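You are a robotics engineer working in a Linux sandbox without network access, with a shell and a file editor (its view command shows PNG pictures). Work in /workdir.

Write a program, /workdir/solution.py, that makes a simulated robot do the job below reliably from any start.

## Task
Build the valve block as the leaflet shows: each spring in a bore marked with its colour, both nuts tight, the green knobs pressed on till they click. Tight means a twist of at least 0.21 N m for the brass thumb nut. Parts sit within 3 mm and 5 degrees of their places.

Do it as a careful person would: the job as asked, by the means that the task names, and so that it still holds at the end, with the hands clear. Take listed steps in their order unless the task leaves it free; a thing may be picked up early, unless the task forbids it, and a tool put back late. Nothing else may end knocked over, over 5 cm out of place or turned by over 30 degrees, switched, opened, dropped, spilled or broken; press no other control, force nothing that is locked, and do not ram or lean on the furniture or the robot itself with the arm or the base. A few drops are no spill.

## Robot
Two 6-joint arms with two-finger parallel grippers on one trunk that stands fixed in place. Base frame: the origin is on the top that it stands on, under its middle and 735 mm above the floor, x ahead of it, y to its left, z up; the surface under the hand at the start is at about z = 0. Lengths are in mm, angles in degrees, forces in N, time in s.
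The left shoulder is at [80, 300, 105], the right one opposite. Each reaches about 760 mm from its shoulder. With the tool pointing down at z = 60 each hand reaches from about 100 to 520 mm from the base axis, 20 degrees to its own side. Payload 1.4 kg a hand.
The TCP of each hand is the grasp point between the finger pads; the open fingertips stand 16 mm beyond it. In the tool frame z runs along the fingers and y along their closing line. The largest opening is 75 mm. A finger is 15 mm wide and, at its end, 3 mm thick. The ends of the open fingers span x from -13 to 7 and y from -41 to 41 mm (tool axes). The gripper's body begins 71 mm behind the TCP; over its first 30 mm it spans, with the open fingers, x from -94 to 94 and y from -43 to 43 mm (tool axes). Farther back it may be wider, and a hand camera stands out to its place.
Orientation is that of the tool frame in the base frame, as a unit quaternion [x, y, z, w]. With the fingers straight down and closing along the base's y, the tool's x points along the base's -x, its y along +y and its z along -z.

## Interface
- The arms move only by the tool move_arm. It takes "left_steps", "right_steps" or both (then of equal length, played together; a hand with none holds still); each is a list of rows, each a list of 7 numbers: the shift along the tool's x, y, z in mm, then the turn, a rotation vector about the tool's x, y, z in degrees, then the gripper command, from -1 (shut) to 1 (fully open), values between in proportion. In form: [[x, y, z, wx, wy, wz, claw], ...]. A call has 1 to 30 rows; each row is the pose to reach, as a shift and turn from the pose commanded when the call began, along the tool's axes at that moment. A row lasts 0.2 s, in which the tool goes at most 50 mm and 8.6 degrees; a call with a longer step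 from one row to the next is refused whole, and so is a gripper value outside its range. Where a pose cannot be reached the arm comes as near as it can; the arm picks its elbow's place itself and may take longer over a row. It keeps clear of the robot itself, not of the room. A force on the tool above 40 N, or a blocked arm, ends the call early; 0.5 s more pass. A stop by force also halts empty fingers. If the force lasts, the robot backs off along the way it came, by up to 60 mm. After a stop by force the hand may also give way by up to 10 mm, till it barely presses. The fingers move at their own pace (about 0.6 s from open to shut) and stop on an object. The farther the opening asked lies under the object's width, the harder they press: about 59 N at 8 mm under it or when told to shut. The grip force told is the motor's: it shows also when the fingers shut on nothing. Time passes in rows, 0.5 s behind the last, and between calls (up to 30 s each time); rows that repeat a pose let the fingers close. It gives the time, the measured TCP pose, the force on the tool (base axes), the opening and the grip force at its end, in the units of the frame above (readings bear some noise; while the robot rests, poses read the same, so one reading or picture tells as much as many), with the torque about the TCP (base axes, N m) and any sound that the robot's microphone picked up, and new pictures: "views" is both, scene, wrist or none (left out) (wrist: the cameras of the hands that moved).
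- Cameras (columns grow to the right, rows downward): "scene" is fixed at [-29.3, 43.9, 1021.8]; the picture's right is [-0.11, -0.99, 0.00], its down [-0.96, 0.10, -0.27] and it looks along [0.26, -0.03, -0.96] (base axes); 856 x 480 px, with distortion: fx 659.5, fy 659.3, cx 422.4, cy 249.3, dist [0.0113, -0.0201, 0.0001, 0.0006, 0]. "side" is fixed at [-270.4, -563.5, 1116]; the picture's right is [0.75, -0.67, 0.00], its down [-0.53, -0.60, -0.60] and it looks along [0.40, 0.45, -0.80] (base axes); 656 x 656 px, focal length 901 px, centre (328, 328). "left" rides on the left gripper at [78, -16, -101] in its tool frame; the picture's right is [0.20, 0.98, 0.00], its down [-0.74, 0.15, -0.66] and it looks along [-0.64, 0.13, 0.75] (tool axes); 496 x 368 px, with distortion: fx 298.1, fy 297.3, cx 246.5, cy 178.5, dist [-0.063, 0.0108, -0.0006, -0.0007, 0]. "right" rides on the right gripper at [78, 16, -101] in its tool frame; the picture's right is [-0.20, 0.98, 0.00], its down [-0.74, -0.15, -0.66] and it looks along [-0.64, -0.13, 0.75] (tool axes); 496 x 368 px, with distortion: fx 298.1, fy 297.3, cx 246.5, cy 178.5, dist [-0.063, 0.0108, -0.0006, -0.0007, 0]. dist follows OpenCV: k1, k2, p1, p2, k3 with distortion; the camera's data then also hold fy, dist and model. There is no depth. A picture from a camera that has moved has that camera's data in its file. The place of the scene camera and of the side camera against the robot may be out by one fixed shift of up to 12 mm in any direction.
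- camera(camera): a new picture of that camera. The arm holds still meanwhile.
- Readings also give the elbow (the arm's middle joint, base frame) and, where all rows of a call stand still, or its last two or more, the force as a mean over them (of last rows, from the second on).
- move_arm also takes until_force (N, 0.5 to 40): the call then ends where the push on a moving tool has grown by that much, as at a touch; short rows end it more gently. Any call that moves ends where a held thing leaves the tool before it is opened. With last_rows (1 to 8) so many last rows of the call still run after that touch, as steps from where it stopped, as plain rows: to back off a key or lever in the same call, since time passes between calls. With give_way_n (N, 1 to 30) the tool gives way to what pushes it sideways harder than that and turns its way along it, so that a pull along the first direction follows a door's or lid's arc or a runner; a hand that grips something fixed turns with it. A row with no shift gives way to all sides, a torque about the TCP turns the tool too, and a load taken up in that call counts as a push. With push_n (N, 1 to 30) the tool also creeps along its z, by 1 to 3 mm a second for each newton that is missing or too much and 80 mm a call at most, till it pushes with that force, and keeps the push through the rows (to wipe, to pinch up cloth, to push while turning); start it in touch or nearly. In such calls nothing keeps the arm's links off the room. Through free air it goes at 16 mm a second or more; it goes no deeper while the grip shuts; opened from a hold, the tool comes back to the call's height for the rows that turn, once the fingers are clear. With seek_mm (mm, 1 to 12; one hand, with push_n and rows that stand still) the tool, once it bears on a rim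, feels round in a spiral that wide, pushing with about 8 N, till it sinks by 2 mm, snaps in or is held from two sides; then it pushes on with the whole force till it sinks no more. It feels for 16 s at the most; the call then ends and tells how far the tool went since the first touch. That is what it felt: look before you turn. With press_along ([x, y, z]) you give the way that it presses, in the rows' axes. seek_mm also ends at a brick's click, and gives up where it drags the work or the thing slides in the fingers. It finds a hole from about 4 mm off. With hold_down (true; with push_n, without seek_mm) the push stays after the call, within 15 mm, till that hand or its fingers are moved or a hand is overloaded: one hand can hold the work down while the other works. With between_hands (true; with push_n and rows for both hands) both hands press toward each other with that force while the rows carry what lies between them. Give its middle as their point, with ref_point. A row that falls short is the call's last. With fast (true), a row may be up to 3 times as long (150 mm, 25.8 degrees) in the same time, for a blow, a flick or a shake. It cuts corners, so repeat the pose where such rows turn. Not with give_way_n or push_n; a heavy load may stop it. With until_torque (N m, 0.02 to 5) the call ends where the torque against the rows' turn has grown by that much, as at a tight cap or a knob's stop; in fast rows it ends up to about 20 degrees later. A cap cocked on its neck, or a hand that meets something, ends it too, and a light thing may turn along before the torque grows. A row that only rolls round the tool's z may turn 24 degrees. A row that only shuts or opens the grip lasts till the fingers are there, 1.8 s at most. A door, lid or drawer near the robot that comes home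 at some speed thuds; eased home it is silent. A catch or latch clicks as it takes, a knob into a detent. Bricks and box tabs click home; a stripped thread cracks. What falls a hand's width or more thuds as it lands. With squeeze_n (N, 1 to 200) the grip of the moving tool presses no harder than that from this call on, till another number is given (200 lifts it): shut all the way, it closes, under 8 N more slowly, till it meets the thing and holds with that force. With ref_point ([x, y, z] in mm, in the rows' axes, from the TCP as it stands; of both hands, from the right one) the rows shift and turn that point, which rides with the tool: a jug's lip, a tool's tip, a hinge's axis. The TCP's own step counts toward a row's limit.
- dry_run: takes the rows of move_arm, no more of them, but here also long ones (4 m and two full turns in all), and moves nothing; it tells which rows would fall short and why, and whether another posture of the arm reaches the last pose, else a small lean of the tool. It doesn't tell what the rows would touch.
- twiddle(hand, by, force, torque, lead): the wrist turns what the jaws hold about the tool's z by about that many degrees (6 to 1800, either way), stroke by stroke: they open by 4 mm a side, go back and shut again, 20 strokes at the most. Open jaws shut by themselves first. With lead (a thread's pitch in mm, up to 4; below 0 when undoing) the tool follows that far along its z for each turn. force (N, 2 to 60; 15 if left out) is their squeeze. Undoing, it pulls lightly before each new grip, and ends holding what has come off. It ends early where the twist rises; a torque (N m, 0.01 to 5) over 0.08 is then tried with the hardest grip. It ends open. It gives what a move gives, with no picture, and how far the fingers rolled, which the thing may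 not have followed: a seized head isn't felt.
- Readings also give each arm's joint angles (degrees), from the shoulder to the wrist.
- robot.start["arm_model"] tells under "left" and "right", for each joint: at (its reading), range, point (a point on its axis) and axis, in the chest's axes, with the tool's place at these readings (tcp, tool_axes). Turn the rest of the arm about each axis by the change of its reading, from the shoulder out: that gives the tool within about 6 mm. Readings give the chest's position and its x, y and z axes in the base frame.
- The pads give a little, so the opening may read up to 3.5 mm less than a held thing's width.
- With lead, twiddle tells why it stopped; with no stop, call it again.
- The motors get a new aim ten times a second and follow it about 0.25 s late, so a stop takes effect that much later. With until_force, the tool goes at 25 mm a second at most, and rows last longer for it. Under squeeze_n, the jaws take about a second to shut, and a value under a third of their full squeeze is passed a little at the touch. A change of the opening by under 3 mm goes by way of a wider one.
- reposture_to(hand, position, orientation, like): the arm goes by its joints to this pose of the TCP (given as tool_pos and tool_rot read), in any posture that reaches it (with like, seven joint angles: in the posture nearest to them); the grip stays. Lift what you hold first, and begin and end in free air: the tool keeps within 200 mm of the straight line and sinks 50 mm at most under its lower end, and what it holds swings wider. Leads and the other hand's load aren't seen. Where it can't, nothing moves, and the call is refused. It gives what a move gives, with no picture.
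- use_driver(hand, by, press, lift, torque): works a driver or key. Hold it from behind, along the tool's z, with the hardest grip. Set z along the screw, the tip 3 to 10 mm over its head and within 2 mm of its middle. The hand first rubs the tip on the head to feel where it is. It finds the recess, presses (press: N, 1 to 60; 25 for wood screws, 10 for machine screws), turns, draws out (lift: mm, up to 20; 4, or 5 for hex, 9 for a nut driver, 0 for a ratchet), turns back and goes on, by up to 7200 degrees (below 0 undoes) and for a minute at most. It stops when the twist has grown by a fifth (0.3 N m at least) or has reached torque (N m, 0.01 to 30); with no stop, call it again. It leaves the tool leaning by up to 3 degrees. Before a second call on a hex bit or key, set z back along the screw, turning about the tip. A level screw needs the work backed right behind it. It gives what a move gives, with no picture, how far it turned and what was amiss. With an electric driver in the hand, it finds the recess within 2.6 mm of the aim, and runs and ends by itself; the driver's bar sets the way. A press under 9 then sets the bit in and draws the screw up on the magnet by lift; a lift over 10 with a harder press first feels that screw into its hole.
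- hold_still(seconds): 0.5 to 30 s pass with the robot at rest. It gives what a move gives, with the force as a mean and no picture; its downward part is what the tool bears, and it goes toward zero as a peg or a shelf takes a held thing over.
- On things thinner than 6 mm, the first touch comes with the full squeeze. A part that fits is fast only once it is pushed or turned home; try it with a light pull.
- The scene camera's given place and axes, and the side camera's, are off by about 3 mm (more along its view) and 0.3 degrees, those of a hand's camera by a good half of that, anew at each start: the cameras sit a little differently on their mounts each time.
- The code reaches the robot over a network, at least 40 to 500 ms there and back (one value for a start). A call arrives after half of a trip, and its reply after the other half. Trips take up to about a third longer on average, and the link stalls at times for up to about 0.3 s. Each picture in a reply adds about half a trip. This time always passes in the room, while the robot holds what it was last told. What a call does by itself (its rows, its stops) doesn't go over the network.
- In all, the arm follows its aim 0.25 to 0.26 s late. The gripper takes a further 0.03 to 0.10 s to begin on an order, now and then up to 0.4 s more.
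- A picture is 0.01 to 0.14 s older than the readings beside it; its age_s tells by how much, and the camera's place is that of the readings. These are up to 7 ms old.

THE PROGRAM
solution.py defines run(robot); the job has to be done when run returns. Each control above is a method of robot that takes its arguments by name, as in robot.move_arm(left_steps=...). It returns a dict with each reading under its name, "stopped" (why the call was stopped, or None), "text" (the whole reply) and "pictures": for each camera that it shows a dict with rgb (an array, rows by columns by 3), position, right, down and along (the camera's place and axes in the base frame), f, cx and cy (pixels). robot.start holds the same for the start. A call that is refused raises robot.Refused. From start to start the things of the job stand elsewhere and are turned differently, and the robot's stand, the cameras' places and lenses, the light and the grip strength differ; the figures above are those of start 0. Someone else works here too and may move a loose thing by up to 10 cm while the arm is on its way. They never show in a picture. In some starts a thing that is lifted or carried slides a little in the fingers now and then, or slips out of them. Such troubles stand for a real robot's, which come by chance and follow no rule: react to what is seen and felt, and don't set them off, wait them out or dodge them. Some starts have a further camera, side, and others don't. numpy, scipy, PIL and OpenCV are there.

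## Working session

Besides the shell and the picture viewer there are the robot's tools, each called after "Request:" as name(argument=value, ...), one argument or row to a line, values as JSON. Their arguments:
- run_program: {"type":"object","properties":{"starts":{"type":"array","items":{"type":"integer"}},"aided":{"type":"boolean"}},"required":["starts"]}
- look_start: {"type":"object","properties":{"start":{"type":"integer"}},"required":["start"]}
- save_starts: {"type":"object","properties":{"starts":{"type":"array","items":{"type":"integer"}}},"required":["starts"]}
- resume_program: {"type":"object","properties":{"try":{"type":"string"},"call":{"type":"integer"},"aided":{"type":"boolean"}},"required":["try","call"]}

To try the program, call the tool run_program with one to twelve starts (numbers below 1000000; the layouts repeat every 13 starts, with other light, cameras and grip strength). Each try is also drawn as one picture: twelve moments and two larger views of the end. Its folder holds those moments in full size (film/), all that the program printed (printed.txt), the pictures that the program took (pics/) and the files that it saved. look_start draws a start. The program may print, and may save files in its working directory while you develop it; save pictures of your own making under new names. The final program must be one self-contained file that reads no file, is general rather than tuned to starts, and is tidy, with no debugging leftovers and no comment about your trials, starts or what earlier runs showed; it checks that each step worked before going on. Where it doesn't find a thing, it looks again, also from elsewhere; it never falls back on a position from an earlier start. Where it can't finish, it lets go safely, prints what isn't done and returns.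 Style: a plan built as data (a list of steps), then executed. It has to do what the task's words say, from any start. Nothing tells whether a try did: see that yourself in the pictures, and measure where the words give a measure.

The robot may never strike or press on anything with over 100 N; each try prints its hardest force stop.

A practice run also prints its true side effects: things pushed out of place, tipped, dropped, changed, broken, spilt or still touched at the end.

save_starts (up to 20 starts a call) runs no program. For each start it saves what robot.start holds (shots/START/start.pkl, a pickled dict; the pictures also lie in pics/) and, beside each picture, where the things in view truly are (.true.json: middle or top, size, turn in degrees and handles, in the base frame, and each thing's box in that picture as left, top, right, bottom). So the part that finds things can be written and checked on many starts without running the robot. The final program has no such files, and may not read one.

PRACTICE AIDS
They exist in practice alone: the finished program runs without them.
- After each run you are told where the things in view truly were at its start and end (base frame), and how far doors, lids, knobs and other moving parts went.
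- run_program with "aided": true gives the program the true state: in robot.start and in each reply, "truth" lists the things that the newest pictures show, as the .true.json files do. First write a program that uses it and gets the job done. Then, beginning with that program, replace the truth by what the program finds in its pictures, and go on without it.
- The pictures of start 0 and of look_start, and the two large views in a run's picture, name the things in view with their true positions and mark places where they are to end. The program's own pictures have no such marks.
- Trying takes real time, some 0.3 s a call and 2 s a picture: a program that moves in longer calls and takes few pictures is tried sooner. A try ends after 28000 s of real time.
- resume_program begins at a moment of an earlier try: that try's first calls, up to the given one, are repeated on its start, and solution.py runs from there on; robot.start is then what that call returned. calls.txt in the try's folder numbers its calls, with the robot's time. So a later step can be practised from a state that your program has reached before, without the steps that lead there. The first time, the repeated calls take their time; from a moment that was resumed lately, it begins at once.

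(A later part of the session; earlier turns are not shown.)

Request:
resume_program(
  try="029_start73",
  call=70,
)

```text
start 73: the program ran to its end; ended at 619 s after 171 calls; force stops 0; side effects: none; picture: runs/031_start73/film.png
truly, at the start (base frame, mm): valve liner middle [223.0, 276.0, 22.0], turned 97.0 degrees; valve spring middle [331.0, -208.0, 29.0], turned -94.0 degrees; valve spool middle [385.0, -172.0, 37.0], turned -94.0 degrees; valve liner middle [272.0, 231.0, 22.0], turned 0.0 degrees; valve spring middle [334.0, -168.0, 29.0], turned -94.0 degrees; valve spool middle [382.0, -212.0, 37.0], turned -94.0 degrees; valve liner middle [180.0, 328.0, 22.0], turned -61.0 degrees; valve spring middle [328.0, -248.0, 29.0], turned -94.0 degrees; valve spool middle [379.0, -252.0, 37.0], turned -94.0 degrees; valve liner middle [495.0, 317.0, 22.0], turned 149.0 degrees; valve spring middle [325.0, -288.0, 29.0], turned -94.0 degrees; valve spool middle [376.0, -292.0, 37.0], turned -94.0 degrees; fibre gasket middle [334.0, 188.0, 15.0], turned -93.0 degrees; valve cover middle [450.0, 25.0, 15.0], turned -94.0 degrees; spool knob middle [416.0, -77.0, 11.0], turned 27.0 degrees; spool knob middle [376.0, -400.0, 8.0], turned -99.0 degrees
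truly, at the end (base frame, mm): valve liner middle [223.0, 276.0, 22.0], turned 97.0 degrees; valve spring middle [331.0, -208.0, 29.0], turned -94.0 degrees; valve spool middle [385.0, -172.0, 37.0], turned -94.0 degrees; valve liner middle [272.0, 231.0, 22.0], turned 0.0 degrees; valve spring middle [334.0, -168.0, 29.0], turned -94.0 degrees; valve spool middle [382.0, -212.0, 37.0], turned -94.0 degrees; valve liner middle [180.0, 328.0, 22.0], turned -61.0 degrees; valve spring middle [328.0, -248.0, 29.0], turned -94.0 degrees; valve spool middle [379.0, -252.0, 37.0], turned -94.0 degrees; valve liner middle [495.0, 317.0, 22.0], turned 149.0 degrees; valve spring middle [325.0, -288.0, 29.0], turned -94.0 degrees; valve spool middle [376.0, -292.0, 37.0], turned -94.0 degrees; fibre gasket middle [334.0, 188.0, 15.0], turned -93.0 degrees; valve cover middle [454.0, 31.0, 14.0], turned -96.0 degrees; spool knob middle [378.0, -42.0, 8.0], turned 26.0 degrees; spool knob middle [376.0, -400.0, 8.0], turned -99.0 degrees
knob A call 89 touch 0.6 9.6 f 9.2 mid 3.0 9.9 end 9.9 10.3 MOVED [7.9]
knob B call 100 touch 2.4 -1.9 f 2.7 mid 6.5 -1.4 end 18.9 -2.4 MOVED [5.4, 5.4]
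knob B- call 110 touch 2.2 -1.7 f 3.0 mid 7.7 -1.1 end 16.7 -1.3 MOVED [10.3, 10.4]
knob C call 119 touch 2.0 -1.4 f 2.7 mid 6.7 -0.6 end 18.1 -0.8 MOVED [14.9, 15.0]
knob D call 130 touch 1.0 -1.0 f 3.1 mid 8.0 -0.9 end 17.9 -0.6 MOVED [13.9, 13.9]
knob D- call 138 touch 1.3 -0.7 f 3.5 mid 8.2 -0.4 end 18.5 -0.7 MOVED [10.4, 10.3]
knob A4 call 146 touch -1.8 -1.4 f 7.6 mid 5.8 -1.5 end 14.1 -1.3 MOVED [15.2]
knob D+ call 157 touch 0.5 -0.9 f 2.6 mid 7.5 -0.7 end 18.7 -0.8 MOVED [18.9]
nut A call 169 touch -0.8 -1.9 f 3.5 mid 7.4 -1.9 end 19.7 -2.5 MOVED [1.4, 1.5]
nut B call 179 touch 4.0 -2.2 f 2.4 mid 13.0 -1.7 end 23.3 -3.6 MOVED [0.7, 0.8]
nut B- call 189 touch 1.0 -2.2 f 2.3 mid 8.9 -1.8 end 19.2 -1.9 MOVED [2.0, 2.0]
nut C call 198 touch 3.6 -1.7 f 3.5 mid 11.1 -1.6 end 23.1 -2.6 MOVED [1.0, 1.2]
nut D call 208 touch 3.0 -3.9 f 0.2 mid 11.4 -3.7 end 21.0 -3.6 MOVED [17.9, 17.9]
nut D- call 217 touch 1.7 -2.3 f 2.4 mid 12.0 -2.8 end 21.6 -2.0 MOVED [11.7, 11.7]
nut A4 call 229 touch -2.9 -2.0 f 4.0 mid 2.5 -2.1 end 10.3 -2.1 MOVED [9.9, 10.1, 10.3]
nut D+ call 241 touch 1.3 -2.0 f 4.7 mid 9.4 -1.7 end 20.5 -1.7 MOVED [1.0]
```

```bash
cd /workdir && ls && wc -l src/*
```

```text
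bound.pkl
build.py
close.pkl
dv.py
e.py
ed.py
exp
lib.py
o0.txt
o1.txt
old
pics
pv.py
runs
shots
solution.py
src
start0
sv
t1.py
t10.py
t11.py
t12.py
t13.py
t14.py
t15.py
t16.py
t17.py
t18.py
t19.py
t2.py
t20.py
t21.py
t22.py
t23.py
t24.py
t25.py
t26.py
t27.py
t3.py
t33.py
t4.py
t5.py
t6.py
t7.py
t8.py
t9.py
v
   173 src/a_geom.py
   286 src/b_view.py
   111 src/c_space.py
   236 src/d_arm.py
    62 src/e_block.py
    69 src/f_calibrate.py
   141 src/g_search.py
   229 src/h_parts.py
   185 src/i_bench.py
   232 src/j_survey.py
   230 src/k_plan.py
   306 src/l_handle.py
   167 src/m_job.py
  2427 total
```

```bash
cd /workdir && cat src/k_plan.py
```

```text
# ---------------------------------------------------------------- choosing how to hold a part

PINCH = np.array([-0.5, 0.0, 12.0])
TIP_CORNERS = np.array([(6.0, 0.0, 16.0), (-7.0, 0.0, 16.0)])
PITCHES = np.radians([0, 8, -8, 16, 25, -16, -25, 35, 45])
SLANTS = np.radians(np.arange(-36, 51, 6))
YAWS = np.radians(np.arange(-180, 180, 10))
NUT_GAPE, NUT_HOLD = 37.0, 16.0
STAND_OFF = 6.0

Pick = collections.namedtuple("Pick", "merit arm grip pose gape")
NO_PICK = Pick(0.0, None, None, None, None)


def grip_of(tips, pitch, along=0.0, roll=0.0):
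    """An upright part's pose in the tool frame, with the fingertips so far above its foot and the camera looking
    along its x."""
    R = rot_y(-pitch) @ DOWN
    height = tips + ((PINCH - TIP_CORNERS) @ R[2]).max() - 12 * abs(math.sin(roll))
    R = rot_x(roll) @ R
    return inv(frame(R, (along, 0, height) - R @ PINCH))


def roll_of(grip):
    return math.asin(grip[1, 2])


def overhang(grip):
    """How far the fingertips reach below the foot of an upright part so held."""
    return max(-apply(inv(grip), TIP_CORNERS)[:, 2].min(), 0.0)


def grips_for(part, rolls=(0.0,)):
    """Ways to hold a part, each with how well it is liked; the best liked first."""
    kind = part.kind
    tips = max(kind.tips, 0.7 - part.pose[2, 3])
    spots = {"cover": [(along, up) for along in (0, 15, -15) for up in (0, 3)],
             "gasket": [(along, 0) for along in (0, 15, -15, 35, -35, 55, -55)]}.get(kind.name, [(0, 0)])
    grips = [((1 - 0.6 * abs(pitch)) * (1 - abs(along) / 120 - up / 10) * (1 - abs(roll)), grip_of(tips + up, pitch, along, roll))
             for pitch in PITCHES for along, up in spots for roll in rolls]
    return sorted(grips, key=lambda grip: -grip[0])


def grips_overturned(part, lower=0.0, up=0.0):
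    """Ways to hold a round part that isn't upright, across it or by its ends, each liked as it lets the part be set
    down; the fingers are so much nearer to its foot, and so much higher, than they would like to be."""
    kind, axis, grips = part.kind, part.pose[:3, 2], []
    yaws = YAWS[::2] if tilt_of(part.pose) < 0.15 else math.atan2(axis[1], axis[0]) + np.arange(4) * math.pi / 2
    for yaw, pitch in itertools.product(yaws, SLANTS):
        R, along = tool_down((0, 0, 0), yaw, pitch)[:3, :3], min(kind.tips + 5, kind.height - 6) - lower
        if abs(R[:, 1] @ axis) > 0.98:
            along = kind.height / 2
        elif abs(R[:, 1] @ axis) > 0.15:
            continue
        elif kind.two_way and R[:, 2] @ axis > 0:
            along = kind.height - along
        pinch = apply(part.pose, (0, 0, along))
        pinch[2] = max(pinch[2] - 10, part.skin()[:, 2].min() + 2) + up + ((PINCH - TIP_CORNERS) @ R[2]).max()
        grip = inv(frame(R, pinch - R @ PINCH)) @ part.pose
        grips += [(liking * (1 - 0.15 * abs(pitch)), grip) for liking, _ in attitudes(part, grip)[:1]]
    return grips


def attitudes(part, grip):
    """Poses about the origin in which a part so held can be let go on the bench, standing or else lying, each with how
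    well it is liked; the best liked first."""
    kind, skin, balls = part.kind, part.balls()[:, :3], hand_balls("left", FULL_OPENING)
    turns, steady = [] if kind.steps else [(1.0, rot_x(-roll_of(grip)))], math.atan2(2 * kind.radius, kind.height)
    for pitch in np.radians(np.arange(-60, 61, 2)) if kind.steps else ():
        R = rot_y(-pitch) @ DOWN @ grip[:3, :3]
        up = np.clip(abs(R[2, 2]) if kind.two_way else R[2, 2], -1, 1)
        for liking, lean, topple in ((1.0, math.acos(up), steady), (0.25, abs(math.asin(up)), math.pi / 2 - steady)):
            if lean < min(0.45 * topple, 0.3):
                turns.append((liking * (1 - lean / topple) * (1 - 0.3 * abs(pitch)), R))
    found = []
    for liking, R in sorted(turns, key=lambda turn: -turn[0]):
        pose = frame(R, (*(-R[:2, 2] * kind.height / 2), -(skin @ R[2]).min() + (0.0 if kind.steps else overhang(grip))))
        if (not kind.steps or clears_bench(pose @ inv(grip), balls)) and all(norm(gap(pose, other)[3:]) > 0.1 for _, other in found):
            found.append((liking, pose))
    return found[:3]


def turns_of(kind, pose):
    """The poses that look the same."""
    return [pose @ frame(rot_z(a)) for a in (YAWS if kind.steps else (0.0, math.pi))]


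def width_in(kind, grip):
    """How wide a part is between the fingers."""
    return kind.height if abs(grip[1, 2]) > 0.7 else kind.width


def rise_over(part):
    """How far above its grip the hand waits and looks."""
    kind = part.kind
    return max(kind.height - kind.tips + 14.0 if part.upright else 2 * kind.radius + 12.0, 24.0)


class Planner:
    """Weighs arms, grips and turns against the joints' limits and the room on the bench."""

    def __init__(self, bench):
        self.bench = bench

    def stances(self, arm, part, grip, poses, rises, width):
        """How good it is to hold a part at each of these poses, coming straight down: 0 where it can't be done."""
        obstacles = near_solids(self.bench.obstacles(arm, [part], alone=True), poses[0][:3, 3], 500)
        balls, merits = hand_balls(arm.hand, width), np.zeros(len(poses))
        for k, pose in enumerate(poses):
            postures = [arm.solve(shift(z=rise) @ pose @ inv(grip), 0.04) for rise in rises]
            if all(q is not None for q in postures):
                room = min(self.bench.room(arm, q, balls, obstacles) for q in postures)
                ease = min(joint_margin(q - arm.offset) for q in postures)
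                plain = 1 - 0.04 * abs(postures[0][5]) - 0.06 * abs(postures[0][4])
                merits[k] = (room > 1.5) * min(room / 9, 1.0) * min(0.5 + ease / 0.3, 1.0) * plain
        return merits

    def best_pick(self, arm, part, grip):
        poses, rise, best = turns_of(part.kind, part.pose) if part.upright else [part.pose], rise_over(part), NO_PICK
        for spare, liking in ((18.0, 1.0), (9.0, 0.5)):
            if best.merit < 0.5 * liking:
                gape = min(width_in(part.kind, grip) + spare, FULL_OPENING)
                merits = liking * self.stances(arm, part, grip, poses, (0, rise / 2, rise), gape)
                if merits.max() > best.merit:
                    best = Pick(merits.max(), arm, grip, poses[merits.argmax()], gape)
        return best

    def best_seat(self, arm, part, grip, x):
        """The merit of fitting a part so held at x, and its best turn there, in the body's frame."""
        kind, seats = part.kind, turns_of(part.kind, shift(x))
        merits = self.stances(arm, part, grip, [self.bench.body.pose @ seat for seat in seats],
                              np.linspace(kind.release + 6, kind.mouth + 14, 3), kind.width + 8)
        if kind.steps:
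            merits *= 0.5 + 0.5 * np.abs(np.sin(YAWS))
        return merits.max(), seats[merits.argmax()]

    def direct(self, part, x):
        """The best way to pick a part up for fitting it at x without changing the grip."""
        best = NO_PICK
        for (liking, grip), arm in itertools.product(grips_for(part) if part.upright else (), self.bench.usable_arms()):
            if liking > best.merit:
                pick = self.best_pick(arm, part, grip)
                if pick.merit * liking > best.merit:
                    merit = pick.merit * liking * self.best_seat(arm, part, grip, x)[0]
                    best = pick._replace(merit=merit) if merit > best.merit else best
        return best

    def picks(self, part, grips):
        """The ways to pick a part up with these grips, the best first."""
        picks = [(liking, self.best_pick(arm, part, grip)) for liking, grip in grips for arm in self.bench.usable_arms()]
        return sorted((pick._replace(merit=liking * pick.merit) for liking, pick in picks if pick.merit), key=lambda pick: -pick.merit)

    def handy(self, part, pose, x):
        """Whether a part let go at that pose can be fitted at x, or if it lies, be stood upright."""
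        part = Part(part.kind, Part(part.kind, pose).resting())
        if part.upright:
            return self.direct(part, x).merit > 0.25
        return any(pick.merit > 0.35 for pick in self.picks(part, [grip for grip in grips_overturned(part) if grip[0] > 0.35]))

    def free_place(self, arm, part, grip, x=None, least_merit=0.4):
        """Where a part so held can be set down on bare wood; with x, so that it is handy for fitting there."""
        for (_, attitude), place in itertools.product(attitudes(part, grip), self.bench.free_places(part)):
            poses = [pose @ attitude for pose in turns_of(part.kind, place)]
            merits = self.stances(arm, part, grip, poses, (4, 20, 35), min(width_in(part.kind, grip) + 12, FULL_OPENING))
            if merits.max() > least_merit and (x is None or self.handy(part, poses[merits.argmax()], x)):
                return poses[merits.argmax()]
        return None

    def relay(self, part, x):
        """How to pick a part up, and where to set it down, so that it is handy for fitting at x."""
        if part.upright:
            roll = 0.0 if part.kind.steps else math.asin(part.pose[2, 1])
            choices = [grips_for(part, (0.0,) if abs(roll) < 0.08 else (0.0, roll / 2, -roll / 2, roll, -roll))]
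        else:
            choices = (grips_overturned(part, lower * part.kind.height, up) for lower, up in ((0, 0), (0.17, 0), (0, 2.5), (0.17, 2.5)))
        for grips in choices:
            for pick in self.picks(part, grips)[:4]:
                place = self.free_place(pick.arm, part, pick.grip, x)
                if place is not None:
                    return pick, place
        return None

    def slides(self, part):
        """The shifts that take a part from a cramped place without its meeting anything, the farthest into the open first."""
        skin, obstacles = part.skin(), self.bench.obstacles(self.bench.usable_arms()[0], [part], alone=True)
        skin[:, 2] = np.maximum(skin[:, 2], 3.0)

        def room(way):
            return float(np.minimum(distances(skin + way, obstacles), self.bench.from_strangers(skin + way)).min())

        ways = [far * way for far in (35, 55, 75) for way in ring(24)
                if all(room(step * way) > min(room(0.0), 5) - 1 for step in range(5, far + 10, 5))]
        return sorted(ways, key=lambda way: norm(way) / 20 - min(room(way) + 10, from_feet(part.middle + way) - 85, 55))

    def shove(self, part):
        """An arm, its tool's pose with the fingertips as a fork behind a part, and the way to push that into the open."""
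        for way in self.slides(part):
            behind = part.middle * (1, 1, 0) - unit(way) * (((part.middle - part.skin()) @ unit(way)).max() + STAND_OFF)
            best = (0.0, None, None)
            for arm in self.bench.usable_arms():
                balls = hand_balls(arm.hand, 0.9 * part.kind.radius)
                before, during = (near_solids(self.bench.obstacles(arm, skip, alone=True), behind, 500) for skip in ([], [part]))
                for pitch, roll in itertools.product(np.radians([0, -16, 12, -32]), np.radians([0, 11, -11, 22, -22, 33, -33])):
                    R = tool_down(behind, math.atan2(-way[1], -way[0]), pitch)[:3, :3] @ rot_x(roll)
                    tool = frame(R, behind - R @ TIP_CORNERS[0])
                    tool[2, 3] += 3.0 - apply(tool, balls[:, :3])[:, 2].min()
                    postures = [arm.solve(shift(*by) @ tool, 0.04) for by in (25 * UP, 0 * UP, way / 2, way)]
                    if all(q is not None for q in postures):
                        rooms = [self.bench.room(arm, q, balls, during) for q in postures]
                        apart = min(self.bench.room(arm, q, balls, before) for q in postures[:2])
                        merit = (apart > 1.5) * (min(*rooms, 12) - 2 - abs(pitch) - abs(roll))
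                        best = (merit, arm, tool) if merit > best[0] else best
            if best[0]:
                return best[1], best[2], way
        raise Trouble("no hand can get at the %s" % part.kind.name)

    def swing(self, nut):
        """The arm and grip that turn a nut farthest in one stroke, and the headings of that stroke, clockwise."""
        best, axis = (0.0, None, None, None), self.bench.body.pose @ shift(nut.seat[0, 3], 0, NUT_HOLD)
        for pitch, arm in itertools.product(PITCHES[:5], self.bench.usable_arms()):
            grip = grip_of(nut.kind.tips, pitch)
            free = self.stances(arm, nut, grip, turns_of(nut.kind, axis), (-1, 22), NUT_GAPE) > 0
            runs, count = ndimage.label(np.tile(free, 2))
            for run in (np.flatnonzero(runs == k + 1) for k in range(count)):
                if len(run) > 4 and len(run) * (1 - 1.5 * abs(pitch)) > best[0]:
                    ends = YAWS[0] + (YAWS[1] - YAWS[0]) * run[[-1, 0]] + (-0.04, 0.04)
                    best = (len(run) * (1 - 1.5 * abs(pitch)), arm, grip, np.linspace(*ends, int(1.4 * len(run))))
        if not best[0]:
            raise Trouble("no hand can turn the nut")
        return best[1:]
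```

```bash
cd /workdir && cat src/l_handle.py
```

```text
# ---------------------------------------------------------------- picking, fitting and checking

PECKS = [(0, 0, 0), (0, 0, 0), (1.2, 0, 0), (-1.2, 0, 0), (0, 1.0, 0.006), (0, -1.0, -0.006), (0, 0, 0.01), (0, 0, -0.01),
         (2.3, 0, 0), (-2.3, 0, 0), (1.2, 1.2, -0.006), (-1.2, -1.2, 0.006), (1.2, -1.2, 0), (-1.2, 1.2, 0), (3.4, 0, 0), (-3.4, 0, 0)]
SLIDES = [(0, 0, 0), (0, 4, 0), (0, 8, 0), (4, 2, 0), (-4, 2, 0), (0, 2, 0.12), (0, 2, -0.12)]
CLICK_PUSHES = (2.0, 4.0, 6.0, 9.0, 13.0, 18.0)
TIGHT, NUT_DOWN = 0.42, 14.0


class Handler:
    """Does the handwork, each move checked by the hand's camera and by how far the soft arm got."""

    def __init__(self, scout):
        self.scout, self.bench, self.planner = scout, scout.bench, Planner(scout.bench)

    # ------------------------------------------------------------ seeing

    def sight(self, part, view):
        """The pose of a part that is close to where it was, or None."""
        kind, at, outline = part.kind, part.pose[:2, 3], part.kind.outline if part.upright else part.kind.all_round
        if kind.steps and part.upright:
            hits = search([view], Grid(at - 40, at + 40, 1.0), part.pose[2, 3] + kind.height, kind.look, kind.radius)
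            starts = [part.pose] + [frame(part.pose[:3, :3], (x, y, part.pose[2, 3])) for _, x, y in hits if norm((x, y) - at) < 12]
            spread = (5, 5, 0.6, 0.005, 0.005, 0.001)
        elif kind.steps:
            starts, spread = [part.pose], (3, 3, 0.4, 0.002, 0.002, 0.03)
        else:
            starts = [part.pose @ shift(x, y) for x in (0, -5, 5) for y in (0, -5, 5)]
            spread = (6, 6, 1, 0.01, 0.01, 0.05)
        fit = max((fit_outline(view, outline, start, spread, (7, 4, 2.5, 2)) for start in starts), key=lambda f: f.count)
        print("  sight", kind.name, round(fit.share, 2), fit.count, gap(part.pose, fit.pose)[:3], np.degrees(gap(part.pose, fit.pose)[3:]))  #dev
        return fit.pose if fit.share > 0.45 and fit.count >= 18 else None

    def find_again(self, part):
        """Finds a part that doesn't show where it was meant to be gripped; gives its pose, turned as before."""
        before = Part(part.kind, part.pose)
        self.scout.examine(part)
        if part.upright != before.upright or abs(part.pose[:3, 2] @ before.pose[:3, 2]) < 0.99:
            raise Hitch("the %s lies otherwise than it seemed" % part.kind.name)
        return shift(*part.middle - before.middle) @ before.pose if part.kind.steps else part.pose

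    def check_grip(self, arm, view, loose=1.0):
        """Corrects where the held part lies in the fingers, also if it has slid or swung in them."""
        kind, tool = arm.held.kind, arm.pose
        view = view.masked(gripper_mask(view, arm.mount, arm.width, 0, 0.0 if kind.steps else -45.0))
        outline, R = kind.whole if arm.held.upright else kind.all_round, np.kron(np.eye(2), tool[:3, :3])

        def fit(grip, spread):
            return fit_outline(view, outline, tool @ grip, R * np.square(spread) @ R.T, (6, 4, 2.5, 2))

        best = fit(arm.grip, np.multiply((1.0, 0.25, 0.6, 0.003, 0.008, 0.002), loose))
        slid = max((fit(shift(x, 0, z) @ frame(rot_y(swing)) @ arm.grip, (3, 0.3 * loose, 3, 0.003 * loose, 0.06, 0.002 * loose))
                    for x, z, swing in SLIDES), key=lambda f: f.count)
        d, e = gap(arm.grip, inv(tool) @ best.pose), gap(arm.grip, inv(tool) @ slid.pose)  #dev
        print("  grip", round(best.share, 2), best.count, d[:3], np.degrees(d[3:]), "w", arm.width, "| slid", round(slid.share, 2), slid.count, e[:3], round(np.degrees(e[4]), 1))  #dev
        if slid.count > 1.25 * best.count + 4:
            best = slid
        if best.share > 0.4:
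            arm.grip = inv(tool) @ best.pose

    def body_in(self, views, skip=None):
        """The body's pose as these pictures have it."""
        body = self.bench.body
        fit = fit_outline(views, lambda eye: self.bench.assembly(eye, skip), body.pose, (1.2, 1.2, 0.8, 0.004, 0.004, 0.005), (5, 3.5, 2.5, 2))
        d = gap(body.pose, fit.pose)  #dev
        print("  body", round(fit.share, 2), fit.count, d[:3], np.degrees(d[3:]))  #dev
        return fit.pose if fit.count > 30 and fit.share > 0.45 else body.pose

    def height_of(self, part, views, share=0.4):
        """How far above its seat a part shows, or None if it doesn't show there."""
        kind, seat = part.kind, self.body_in(views, part) @ part.seat
        fit = max((fit_outline(views, kind.crown, seat @ shift(z=z), (0.4, 0.4, 3, 0.004, 0.004, 0.003), (4, 2.5, 2))
                   for z in np.arange(0, kind.mouth - kind.home + 1, 3)), key=lambda f: f.count - 0.1 * abs(f.pose[2, 3] - seat[2, 3]))
        print("  height", kind.name, round(fit.share, 2), fit.count, (inv(seat) @ fit.pose)[:3, 3])  #dev
        return (inv(seat) @ fit.pose)[2, 3] if fit.share > share and fit.count >= 12 else None

    def spring_shows(self, spring, view, height, radius):
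        """The share of a disc over its seat, at that height above the body's top, that has a spring's colour."""
        disc = self.body_in(view) @ shift(spring.seat[0, 3], 0, height)
        uv = view.project(apply(disc, np.vstack([ring(12) * radius * share for share in (1 / 3, 2 / 3, 1)])))
        print("  spring shows", height, np.sort(sample(view.channel(spring.kind.tint[0]), uv))[::4])  #dev
        return float((sample(view.channel(spring.kind.tint[0]), uv) > 0.15).mean())

    def is_seated(self, part):
        """Whether a part that is missing has fallen into its seat."""
        top = apply(part.pose, (0, 0, part.kind.height))
        if part.kind.name.endswith("spring"):
            return self.spring_shows(part, self.scout.close_looks(top + 26 * UP, 1, (-28, -22))[0], -24.0, 6.0) > 0.15
        return self.height_of(part, self.scout.close_looks(top, 3), 0.58) is not None

    def foot(self, arm, seat):
        """Where the held part's foot is from a seat."""
        return (inv(seat) @ arm.pose @ arm.grip)[:3, 3]

    # ------------------------------------------------------------ picking and setting down

    def pick_up(self, part, pick):
        arm, grip, kind = pick.arm, pick.grip, part.kind
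        rise = shift(z=rise_over(part))

        def hover():
            arm.opening = pick.gape
            return self.scout.go(arm, arm.solve(rise @ part.pose @ inv(grip)), look=True)

        print("  pick", kind.name, arm.hand, "merit %.2f score %.2f" % (pick.merit, part.score), part.pose[:3, 3], "tilt %.0f yaw %.0f gape %.0f" % (np.degrees(tilt_of(grip)), np.degrees(yaw_of(pick.pose)), pick.gape), "call", arm.robot.n)  #dev
        part.pose = pick.pose
        pose = self.sight(part, hover())
        if pose is None:
            part.pose = pose = self.find_again(part)
            hover()
        part.pose = pose
        if norm((pose - pick.pose)[:2, 3]) > 4 and not self.planner.stances(arm, part, grip, [pose], (1.5, rise[2, 3]), pick.gape)[0]:
            raise Hitch("there is no room to grip the %s" % kind.name)
        tool = pose @ inv(grip)
        arm.reach(rise @ tool, tool)
        print("  reached", gap(arm.pose, tool)[:3])  #dev
        thin = kind.height - apply(inv(grip), TIP_CORNERS)[:, 2].min() < 3
        arm.settle(shift(z=-1.0 * thin) @ tool, 1.2 if thin else 2.2)
        arm.centre(tool, PINCH, within=1.0)
        part.moved = True
        arm.grasp(kind.squeeze)
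        print("  width", arm.width, arm.reply[arm.hand + "_grasp_force"], gap(arm.pose, tool)[:3])  #dev
        if abs(arm.width - width_in(kind, grip) + 1) > 3.5:
            arm.open(pick.gape)
            raise Trouble("the fingers missed the %s" % kind.name)
        actual, part.score = inv(arm.pose) @ pose, 1.0
        arm.held, arm.grip = part, frame(rot_y(gap(grip, actual)[4]) @ grip[:3, :3], (actual[0, 3], grip[1, 3], actual[2, 3]))
        self.check_grip(arm, arm.rise(25, look=True), 1.0 if kind.steps else 1 + 20 * abs(roll_of(grip)))

    def let_go(self, arm, wider=8.0):
        arm.held.pose = arm.pose @ arm.grip
        arm.held = arm.grip = None
        arm.opening = min(arm.width + wider, FULL_OPENING)
        arm.follow([arm.q], rest=True)

    def set_down(self, arm, place):
        part = arm.held
        self.check_grip(arm, self.scout.go(arm, arm.solve(shift(z=20) @ place @ inv(arm.grip)), look=True))
        arm.reach(shift(z=6) @ place @ inv(arm.grip))
        arm.follow(arm.line(shift(z=-2) @ place @ inv(arm.grip), 2.5))
        self.let_go(arm, 12.0)
        part.pose = part.resting()
        arm.rise(rise_over(part))

    def shove(self, part):
        """Pushes a part that no grip can get at along the bench, into the open."""
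        self.scout.examine(part)
        arm, tool, way = self.planner.shove(part)
        note("shove %s %s by %s %s tool z %s call %d" % (part.kind.name, part.pose[:3, 3], way, arm.hand, tool[:3, 2], arm.robot.n))  #dev
        arm.opening = 0.9 * part.kind.radius
        pose = self.sight(part, self.scout.go(arm, arm.solve(shift(z=25) @ tool), look=True))
        pose = part.pose if pose is None else pose
        tool = shift(*(pose - part.pose)[:2, 3]) @ tool
        arm.reach(shift(z=25) @ tool, tool)
        arm.settle(tool, 2.0)
        print("  behind", gap(tool, arm.pose)[:3], arm.reply[arm.hand + "_ft_force"])  #dev
        part.pose, part.moved = shift(*way - STAND_OFF * unit(way)) @ pose, True
        arm.reach(shift(*way) @ tool, shift(*way - 4 * unit(way)) @ tool, step=3.0)
        print("  shoved", gap(tool, arm.pose)[:3], arm.reply[arm.hand + "_ft_force"])  #dev
        arm.rise(25)
        self.scout.examine(part, 60.0)

    # ------------------------------------------------------------ fitting

    def fit_in(self, arm, x):
        """Brings the held part over its seat, feels it in, lets go, and gives the picture from above."""
        part, kind = arm.held, arm.held.kind
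        merit, seat = self.planner.best_seat(arm, part, arm.grip, x)
        if not merit:
            raise Trouble("the %s cannot be fitted as it is held" % kind.name)
        aside = shift(y=0.0 if kind.steps else self.side_step(arm, seat))
        over = self.bench.body.pose @ seat @ aside @ shift(z=kind.mouth + 14) @ inv(arm.grip)
        view = self.scout.go(arm, arm.solve(over), look=True)
        self.check_grip(arm, view)
        seen = self.body_in(view) @ seat
        if not kind.steps:
            arm.reach(seen @ shift(z=kind.mouth + 12) @ inv(arm.grip), step=12.0)
        for k, (dx, dy, turn) in enumerate(PECKS):
            peck = frame(rot_z(0.0 if kind.steps else turn), (dx, dy, kind.mouth - 0.5))
            view = arm.reach(self.above(arm, seen @ peck)[0], step=5.0, look=k % 4 < 2)
            if view:
                self.check_grip(arm, view, 0.6)
                seen = self.body_in(view) @ seat if kind.steps else seen
            if self.peck(arm, seen, peck):
                self.let_go(arm)
                part.fit(self.bench.body, x, kind.home)
                return arm.rise(30, look=True)
            height = self.foot(arm, seen)[2]
            if k == 0 and kind.steps and abs(height - kind.mouth) < 4:
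                ray = arm.grip[:3, 3] - arm.mount[:3, 3]
                arm.grip = shift(*ray * 0.7 * (kind.mouth - 0.4 - height) / (arm.pose[2, :3] @ ray)) @ arm.grip
            arm.rise(max(kind.mouth + 3 - height, 2))
        raise Trouble("the %s would not go in" % kind.name)

    def peck(self, arm, seat, aim):
        """Lowers the held part at aim; tells whether it went all the way to where it is let go."""
        kind = arm.held.kind
        start, dip = self.above(arm, seat @ aim)
        arm.centre(start, arm.grip[:3, 3], 0.0 if kind.steps else 100.0)
        path = [arm.q + share * dip for share in (0.5, 1.0, 1.3)]
        print("  over miss", gap(arm.pose @ arm.grip, start @ arm.grip)[:3], round(np.degrees(gap(arm.pose, start)[5]), 2))  #dev
        for depth in np.maximum(kind.depths, -np.inf if kind.steps else kind.home + overhang(arm.grip) + 1):
            aim = frame(aim[:3, :3], (*aim[:2, 3], depth))
            way = arm.line(seat @ aim @ inv(arm.grip), 2.5 if path else 4.0, arm.pose_at(path[-1]) if path else None)
            arm.follow(way and path + way)
            foot = self.foot(arm, seat)
            print("  peck", aim[:3, 3], foot, arm.reply[arm.hand + "_ft_force"])  #dev
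            if foot[2] > depth + 4:
                return False
            path, aim[:2, 3] = [], foot[:2]
        return kind.name != "knob" or self.click(arm, seat @ aim)

    def click(self, arm, seat):
        """Presses the held knob down, harder and harder, till it is heard to snap on."""
        for push in CLICK_PUSHES:
            if "snap" in arm.heard or "click" in arm.heard:
                break
            arm.follow([arm.solve(seat @ shift(z=self.foot(arm, seat)[2] - 0.5) @ inv(arm.grip), 0.0)] * 3, push=push)
            print("  push", push, self.foot(arm, seat), arm.reply[arm.hand + "_ft_force"], arm.heard)  #dev
        arm.follow([arm.q] * 2, push=2.0)
        return "snap" in arm.heard or "click" in arm.heard

    def above(self, arm, pose):
        """A pose of the tool from which the shoulder alone lowers the held part to pose, and that turn."""
        q = arm.solve(pose @ inv(arm.grip), 0.0)
        if q is None:
            raise Trouble("the %s arm cannot reach its goal" % arm.hand)
        dip = np.eye(6)[1] * -3.5 / jacobian(arm.hand, q)[2, 1]
        return arm.pose_at(q - dip), dip

    def side_step(self, arm, seat):
        """How far to one side a plate is held so that the camera sees the body past it."""
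        pose = self.bench.body.pose @ seat
        obstacles, balls = self.bench.obstacles(arm, alone=True), arm.balls()
        for step in np.array([55, -55, 45, -45, 70, -70]) * np.sign(apply(inv(arm.grip), arm.mount[:3, 3])[1]):
            q = arm.solve(pose @ shift(0, step, arm.held.kind.mouth + 14) @ inv(arm.grip))
            if q is not None and self.bench.room(arm, q, balls, obstacles) > 8:
                return float(step)
        return 0.0

    def press(self, part, height):
        """Pushes a part that stands so far proud of its seat down with the fingertips; gives the picture from above."""
        kind = part.kind
        width = kind.width - 8 if kind.width > 15 else 0.0
        poses, choices = turns_of(kind, part.pose), []
        for pitch, arm in itertools.product(PITCHES[:3], self.bench.usable_arms()):
            grip = grip_of(kind.height, pitch)
            merits = self.planner.stances(arm, part, grip, poses, (height + 3, height + 30), width)
            choices.append((merits.max() * (1 - 3 * abs(pitch)), arm, poses[merits.argmax()] @ inv(grip)))
        merit, arm, tool = max(choices, key=lambda choice: choice[0])
        if not merit:
            raise Trouble("no hand can press the %s down" % kind.name)
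        arm.opening = width
        self.scout.go(arm, arm.solve(shift(z=height + 20) @ tool))
        arm.follow(arm.line(shift(z=max(height - 4, 0)) @ tool, 3.0))
        arm.follow(arm.line(shift(z=max(height - 12, 0)) @ tool, 3.0), push=3.0)
        return arm.rise(40, look=True)

    # ------------------------------------------------------------ screwing

    def tighten(self, nut):
        """Runs a nut down its stud, stroke by stroke, till it bears the twist asked for; gives the picture from above."""
        arm, grip, yaws = self.planner.swing(nut)
        axis = self.bench.body.pose @ shift(nut.seat[0, 3], 0, NUT_HOLD)

        def held(yaw, rise=0.0):
            return axis @ frame(rot_z(yaw), (0, 0, rise)) @ inv(grip)

        def turn(headings, **options):
            path = [arm.solve(held(yaw), 0.0) for yaw in headings]
            arm.follow(None if any(q is None for q in path) else path, **options)

        def bears():
            for k in range(1, 14):
                turn([yaws[0] - 0.026 * k])
                strain, reckoned = arm.twist()
                print("   twist", k, round(strain, 2), reckoned, arm.heard) if strain > 0.2 else None  #dev
                if min(strain, reckoned) > TIGHT or strain > 1.5 * TIGHT:
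                    return True
                if k > 1 and strain < 0.2:
                    return False
            return False

        print("  swing", arm.hand, round(np.degrees(tilt_of(grip))), np.degrees(yaws[[0, -1]]), "call", arm.robot.n)  #dev
        arm.opening = NUT_GAPE
        view = self.scout.go(arm, arm.solve(held(yaws[0], 22)), look=True)
        axis = self.body_in(view) @ shift(nut.seat[0, 3], 0, NUT_HOLD)
        arm.reach(held(yaws[0], 22), held(yaws[0]))
        for stroke in range(6 + int(10 * 2 * math.pi / (yaws[0] - yaws[-1]))):
            arm.grasp(200.0)
            gripped = abs(arm.width - nut.kind.width + 1) < 3.5
            tight = gripped and bears()
            turned = 1
            while gripped and not tight and turned < len(yaws) and (turned == 1 or arm.twist()[0] < 0.22):
                turn(yaws[turned:turned + 8], push=2.0, squeeze_n=25.0)
                turned += 8
            arm.follow([arm.q], rest=True)
            arm.open(NUT_GAPE)
            if not gripped:
                raise Trouble("the fingers missed the nut")
            if tight:
                print("  tight after turns %.1f" % (stroke * (yaws[0] - yaws[-1]) / 6.283))  #dev
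                nut.fit(self.bench.body, nut.seat[0, 3], NUT_DOWN)
                return arm.rise(30, look=True)
            turn(yaws[:turned][::-1], rest=True)
        raise Trouble("the nut does not get tight")
```

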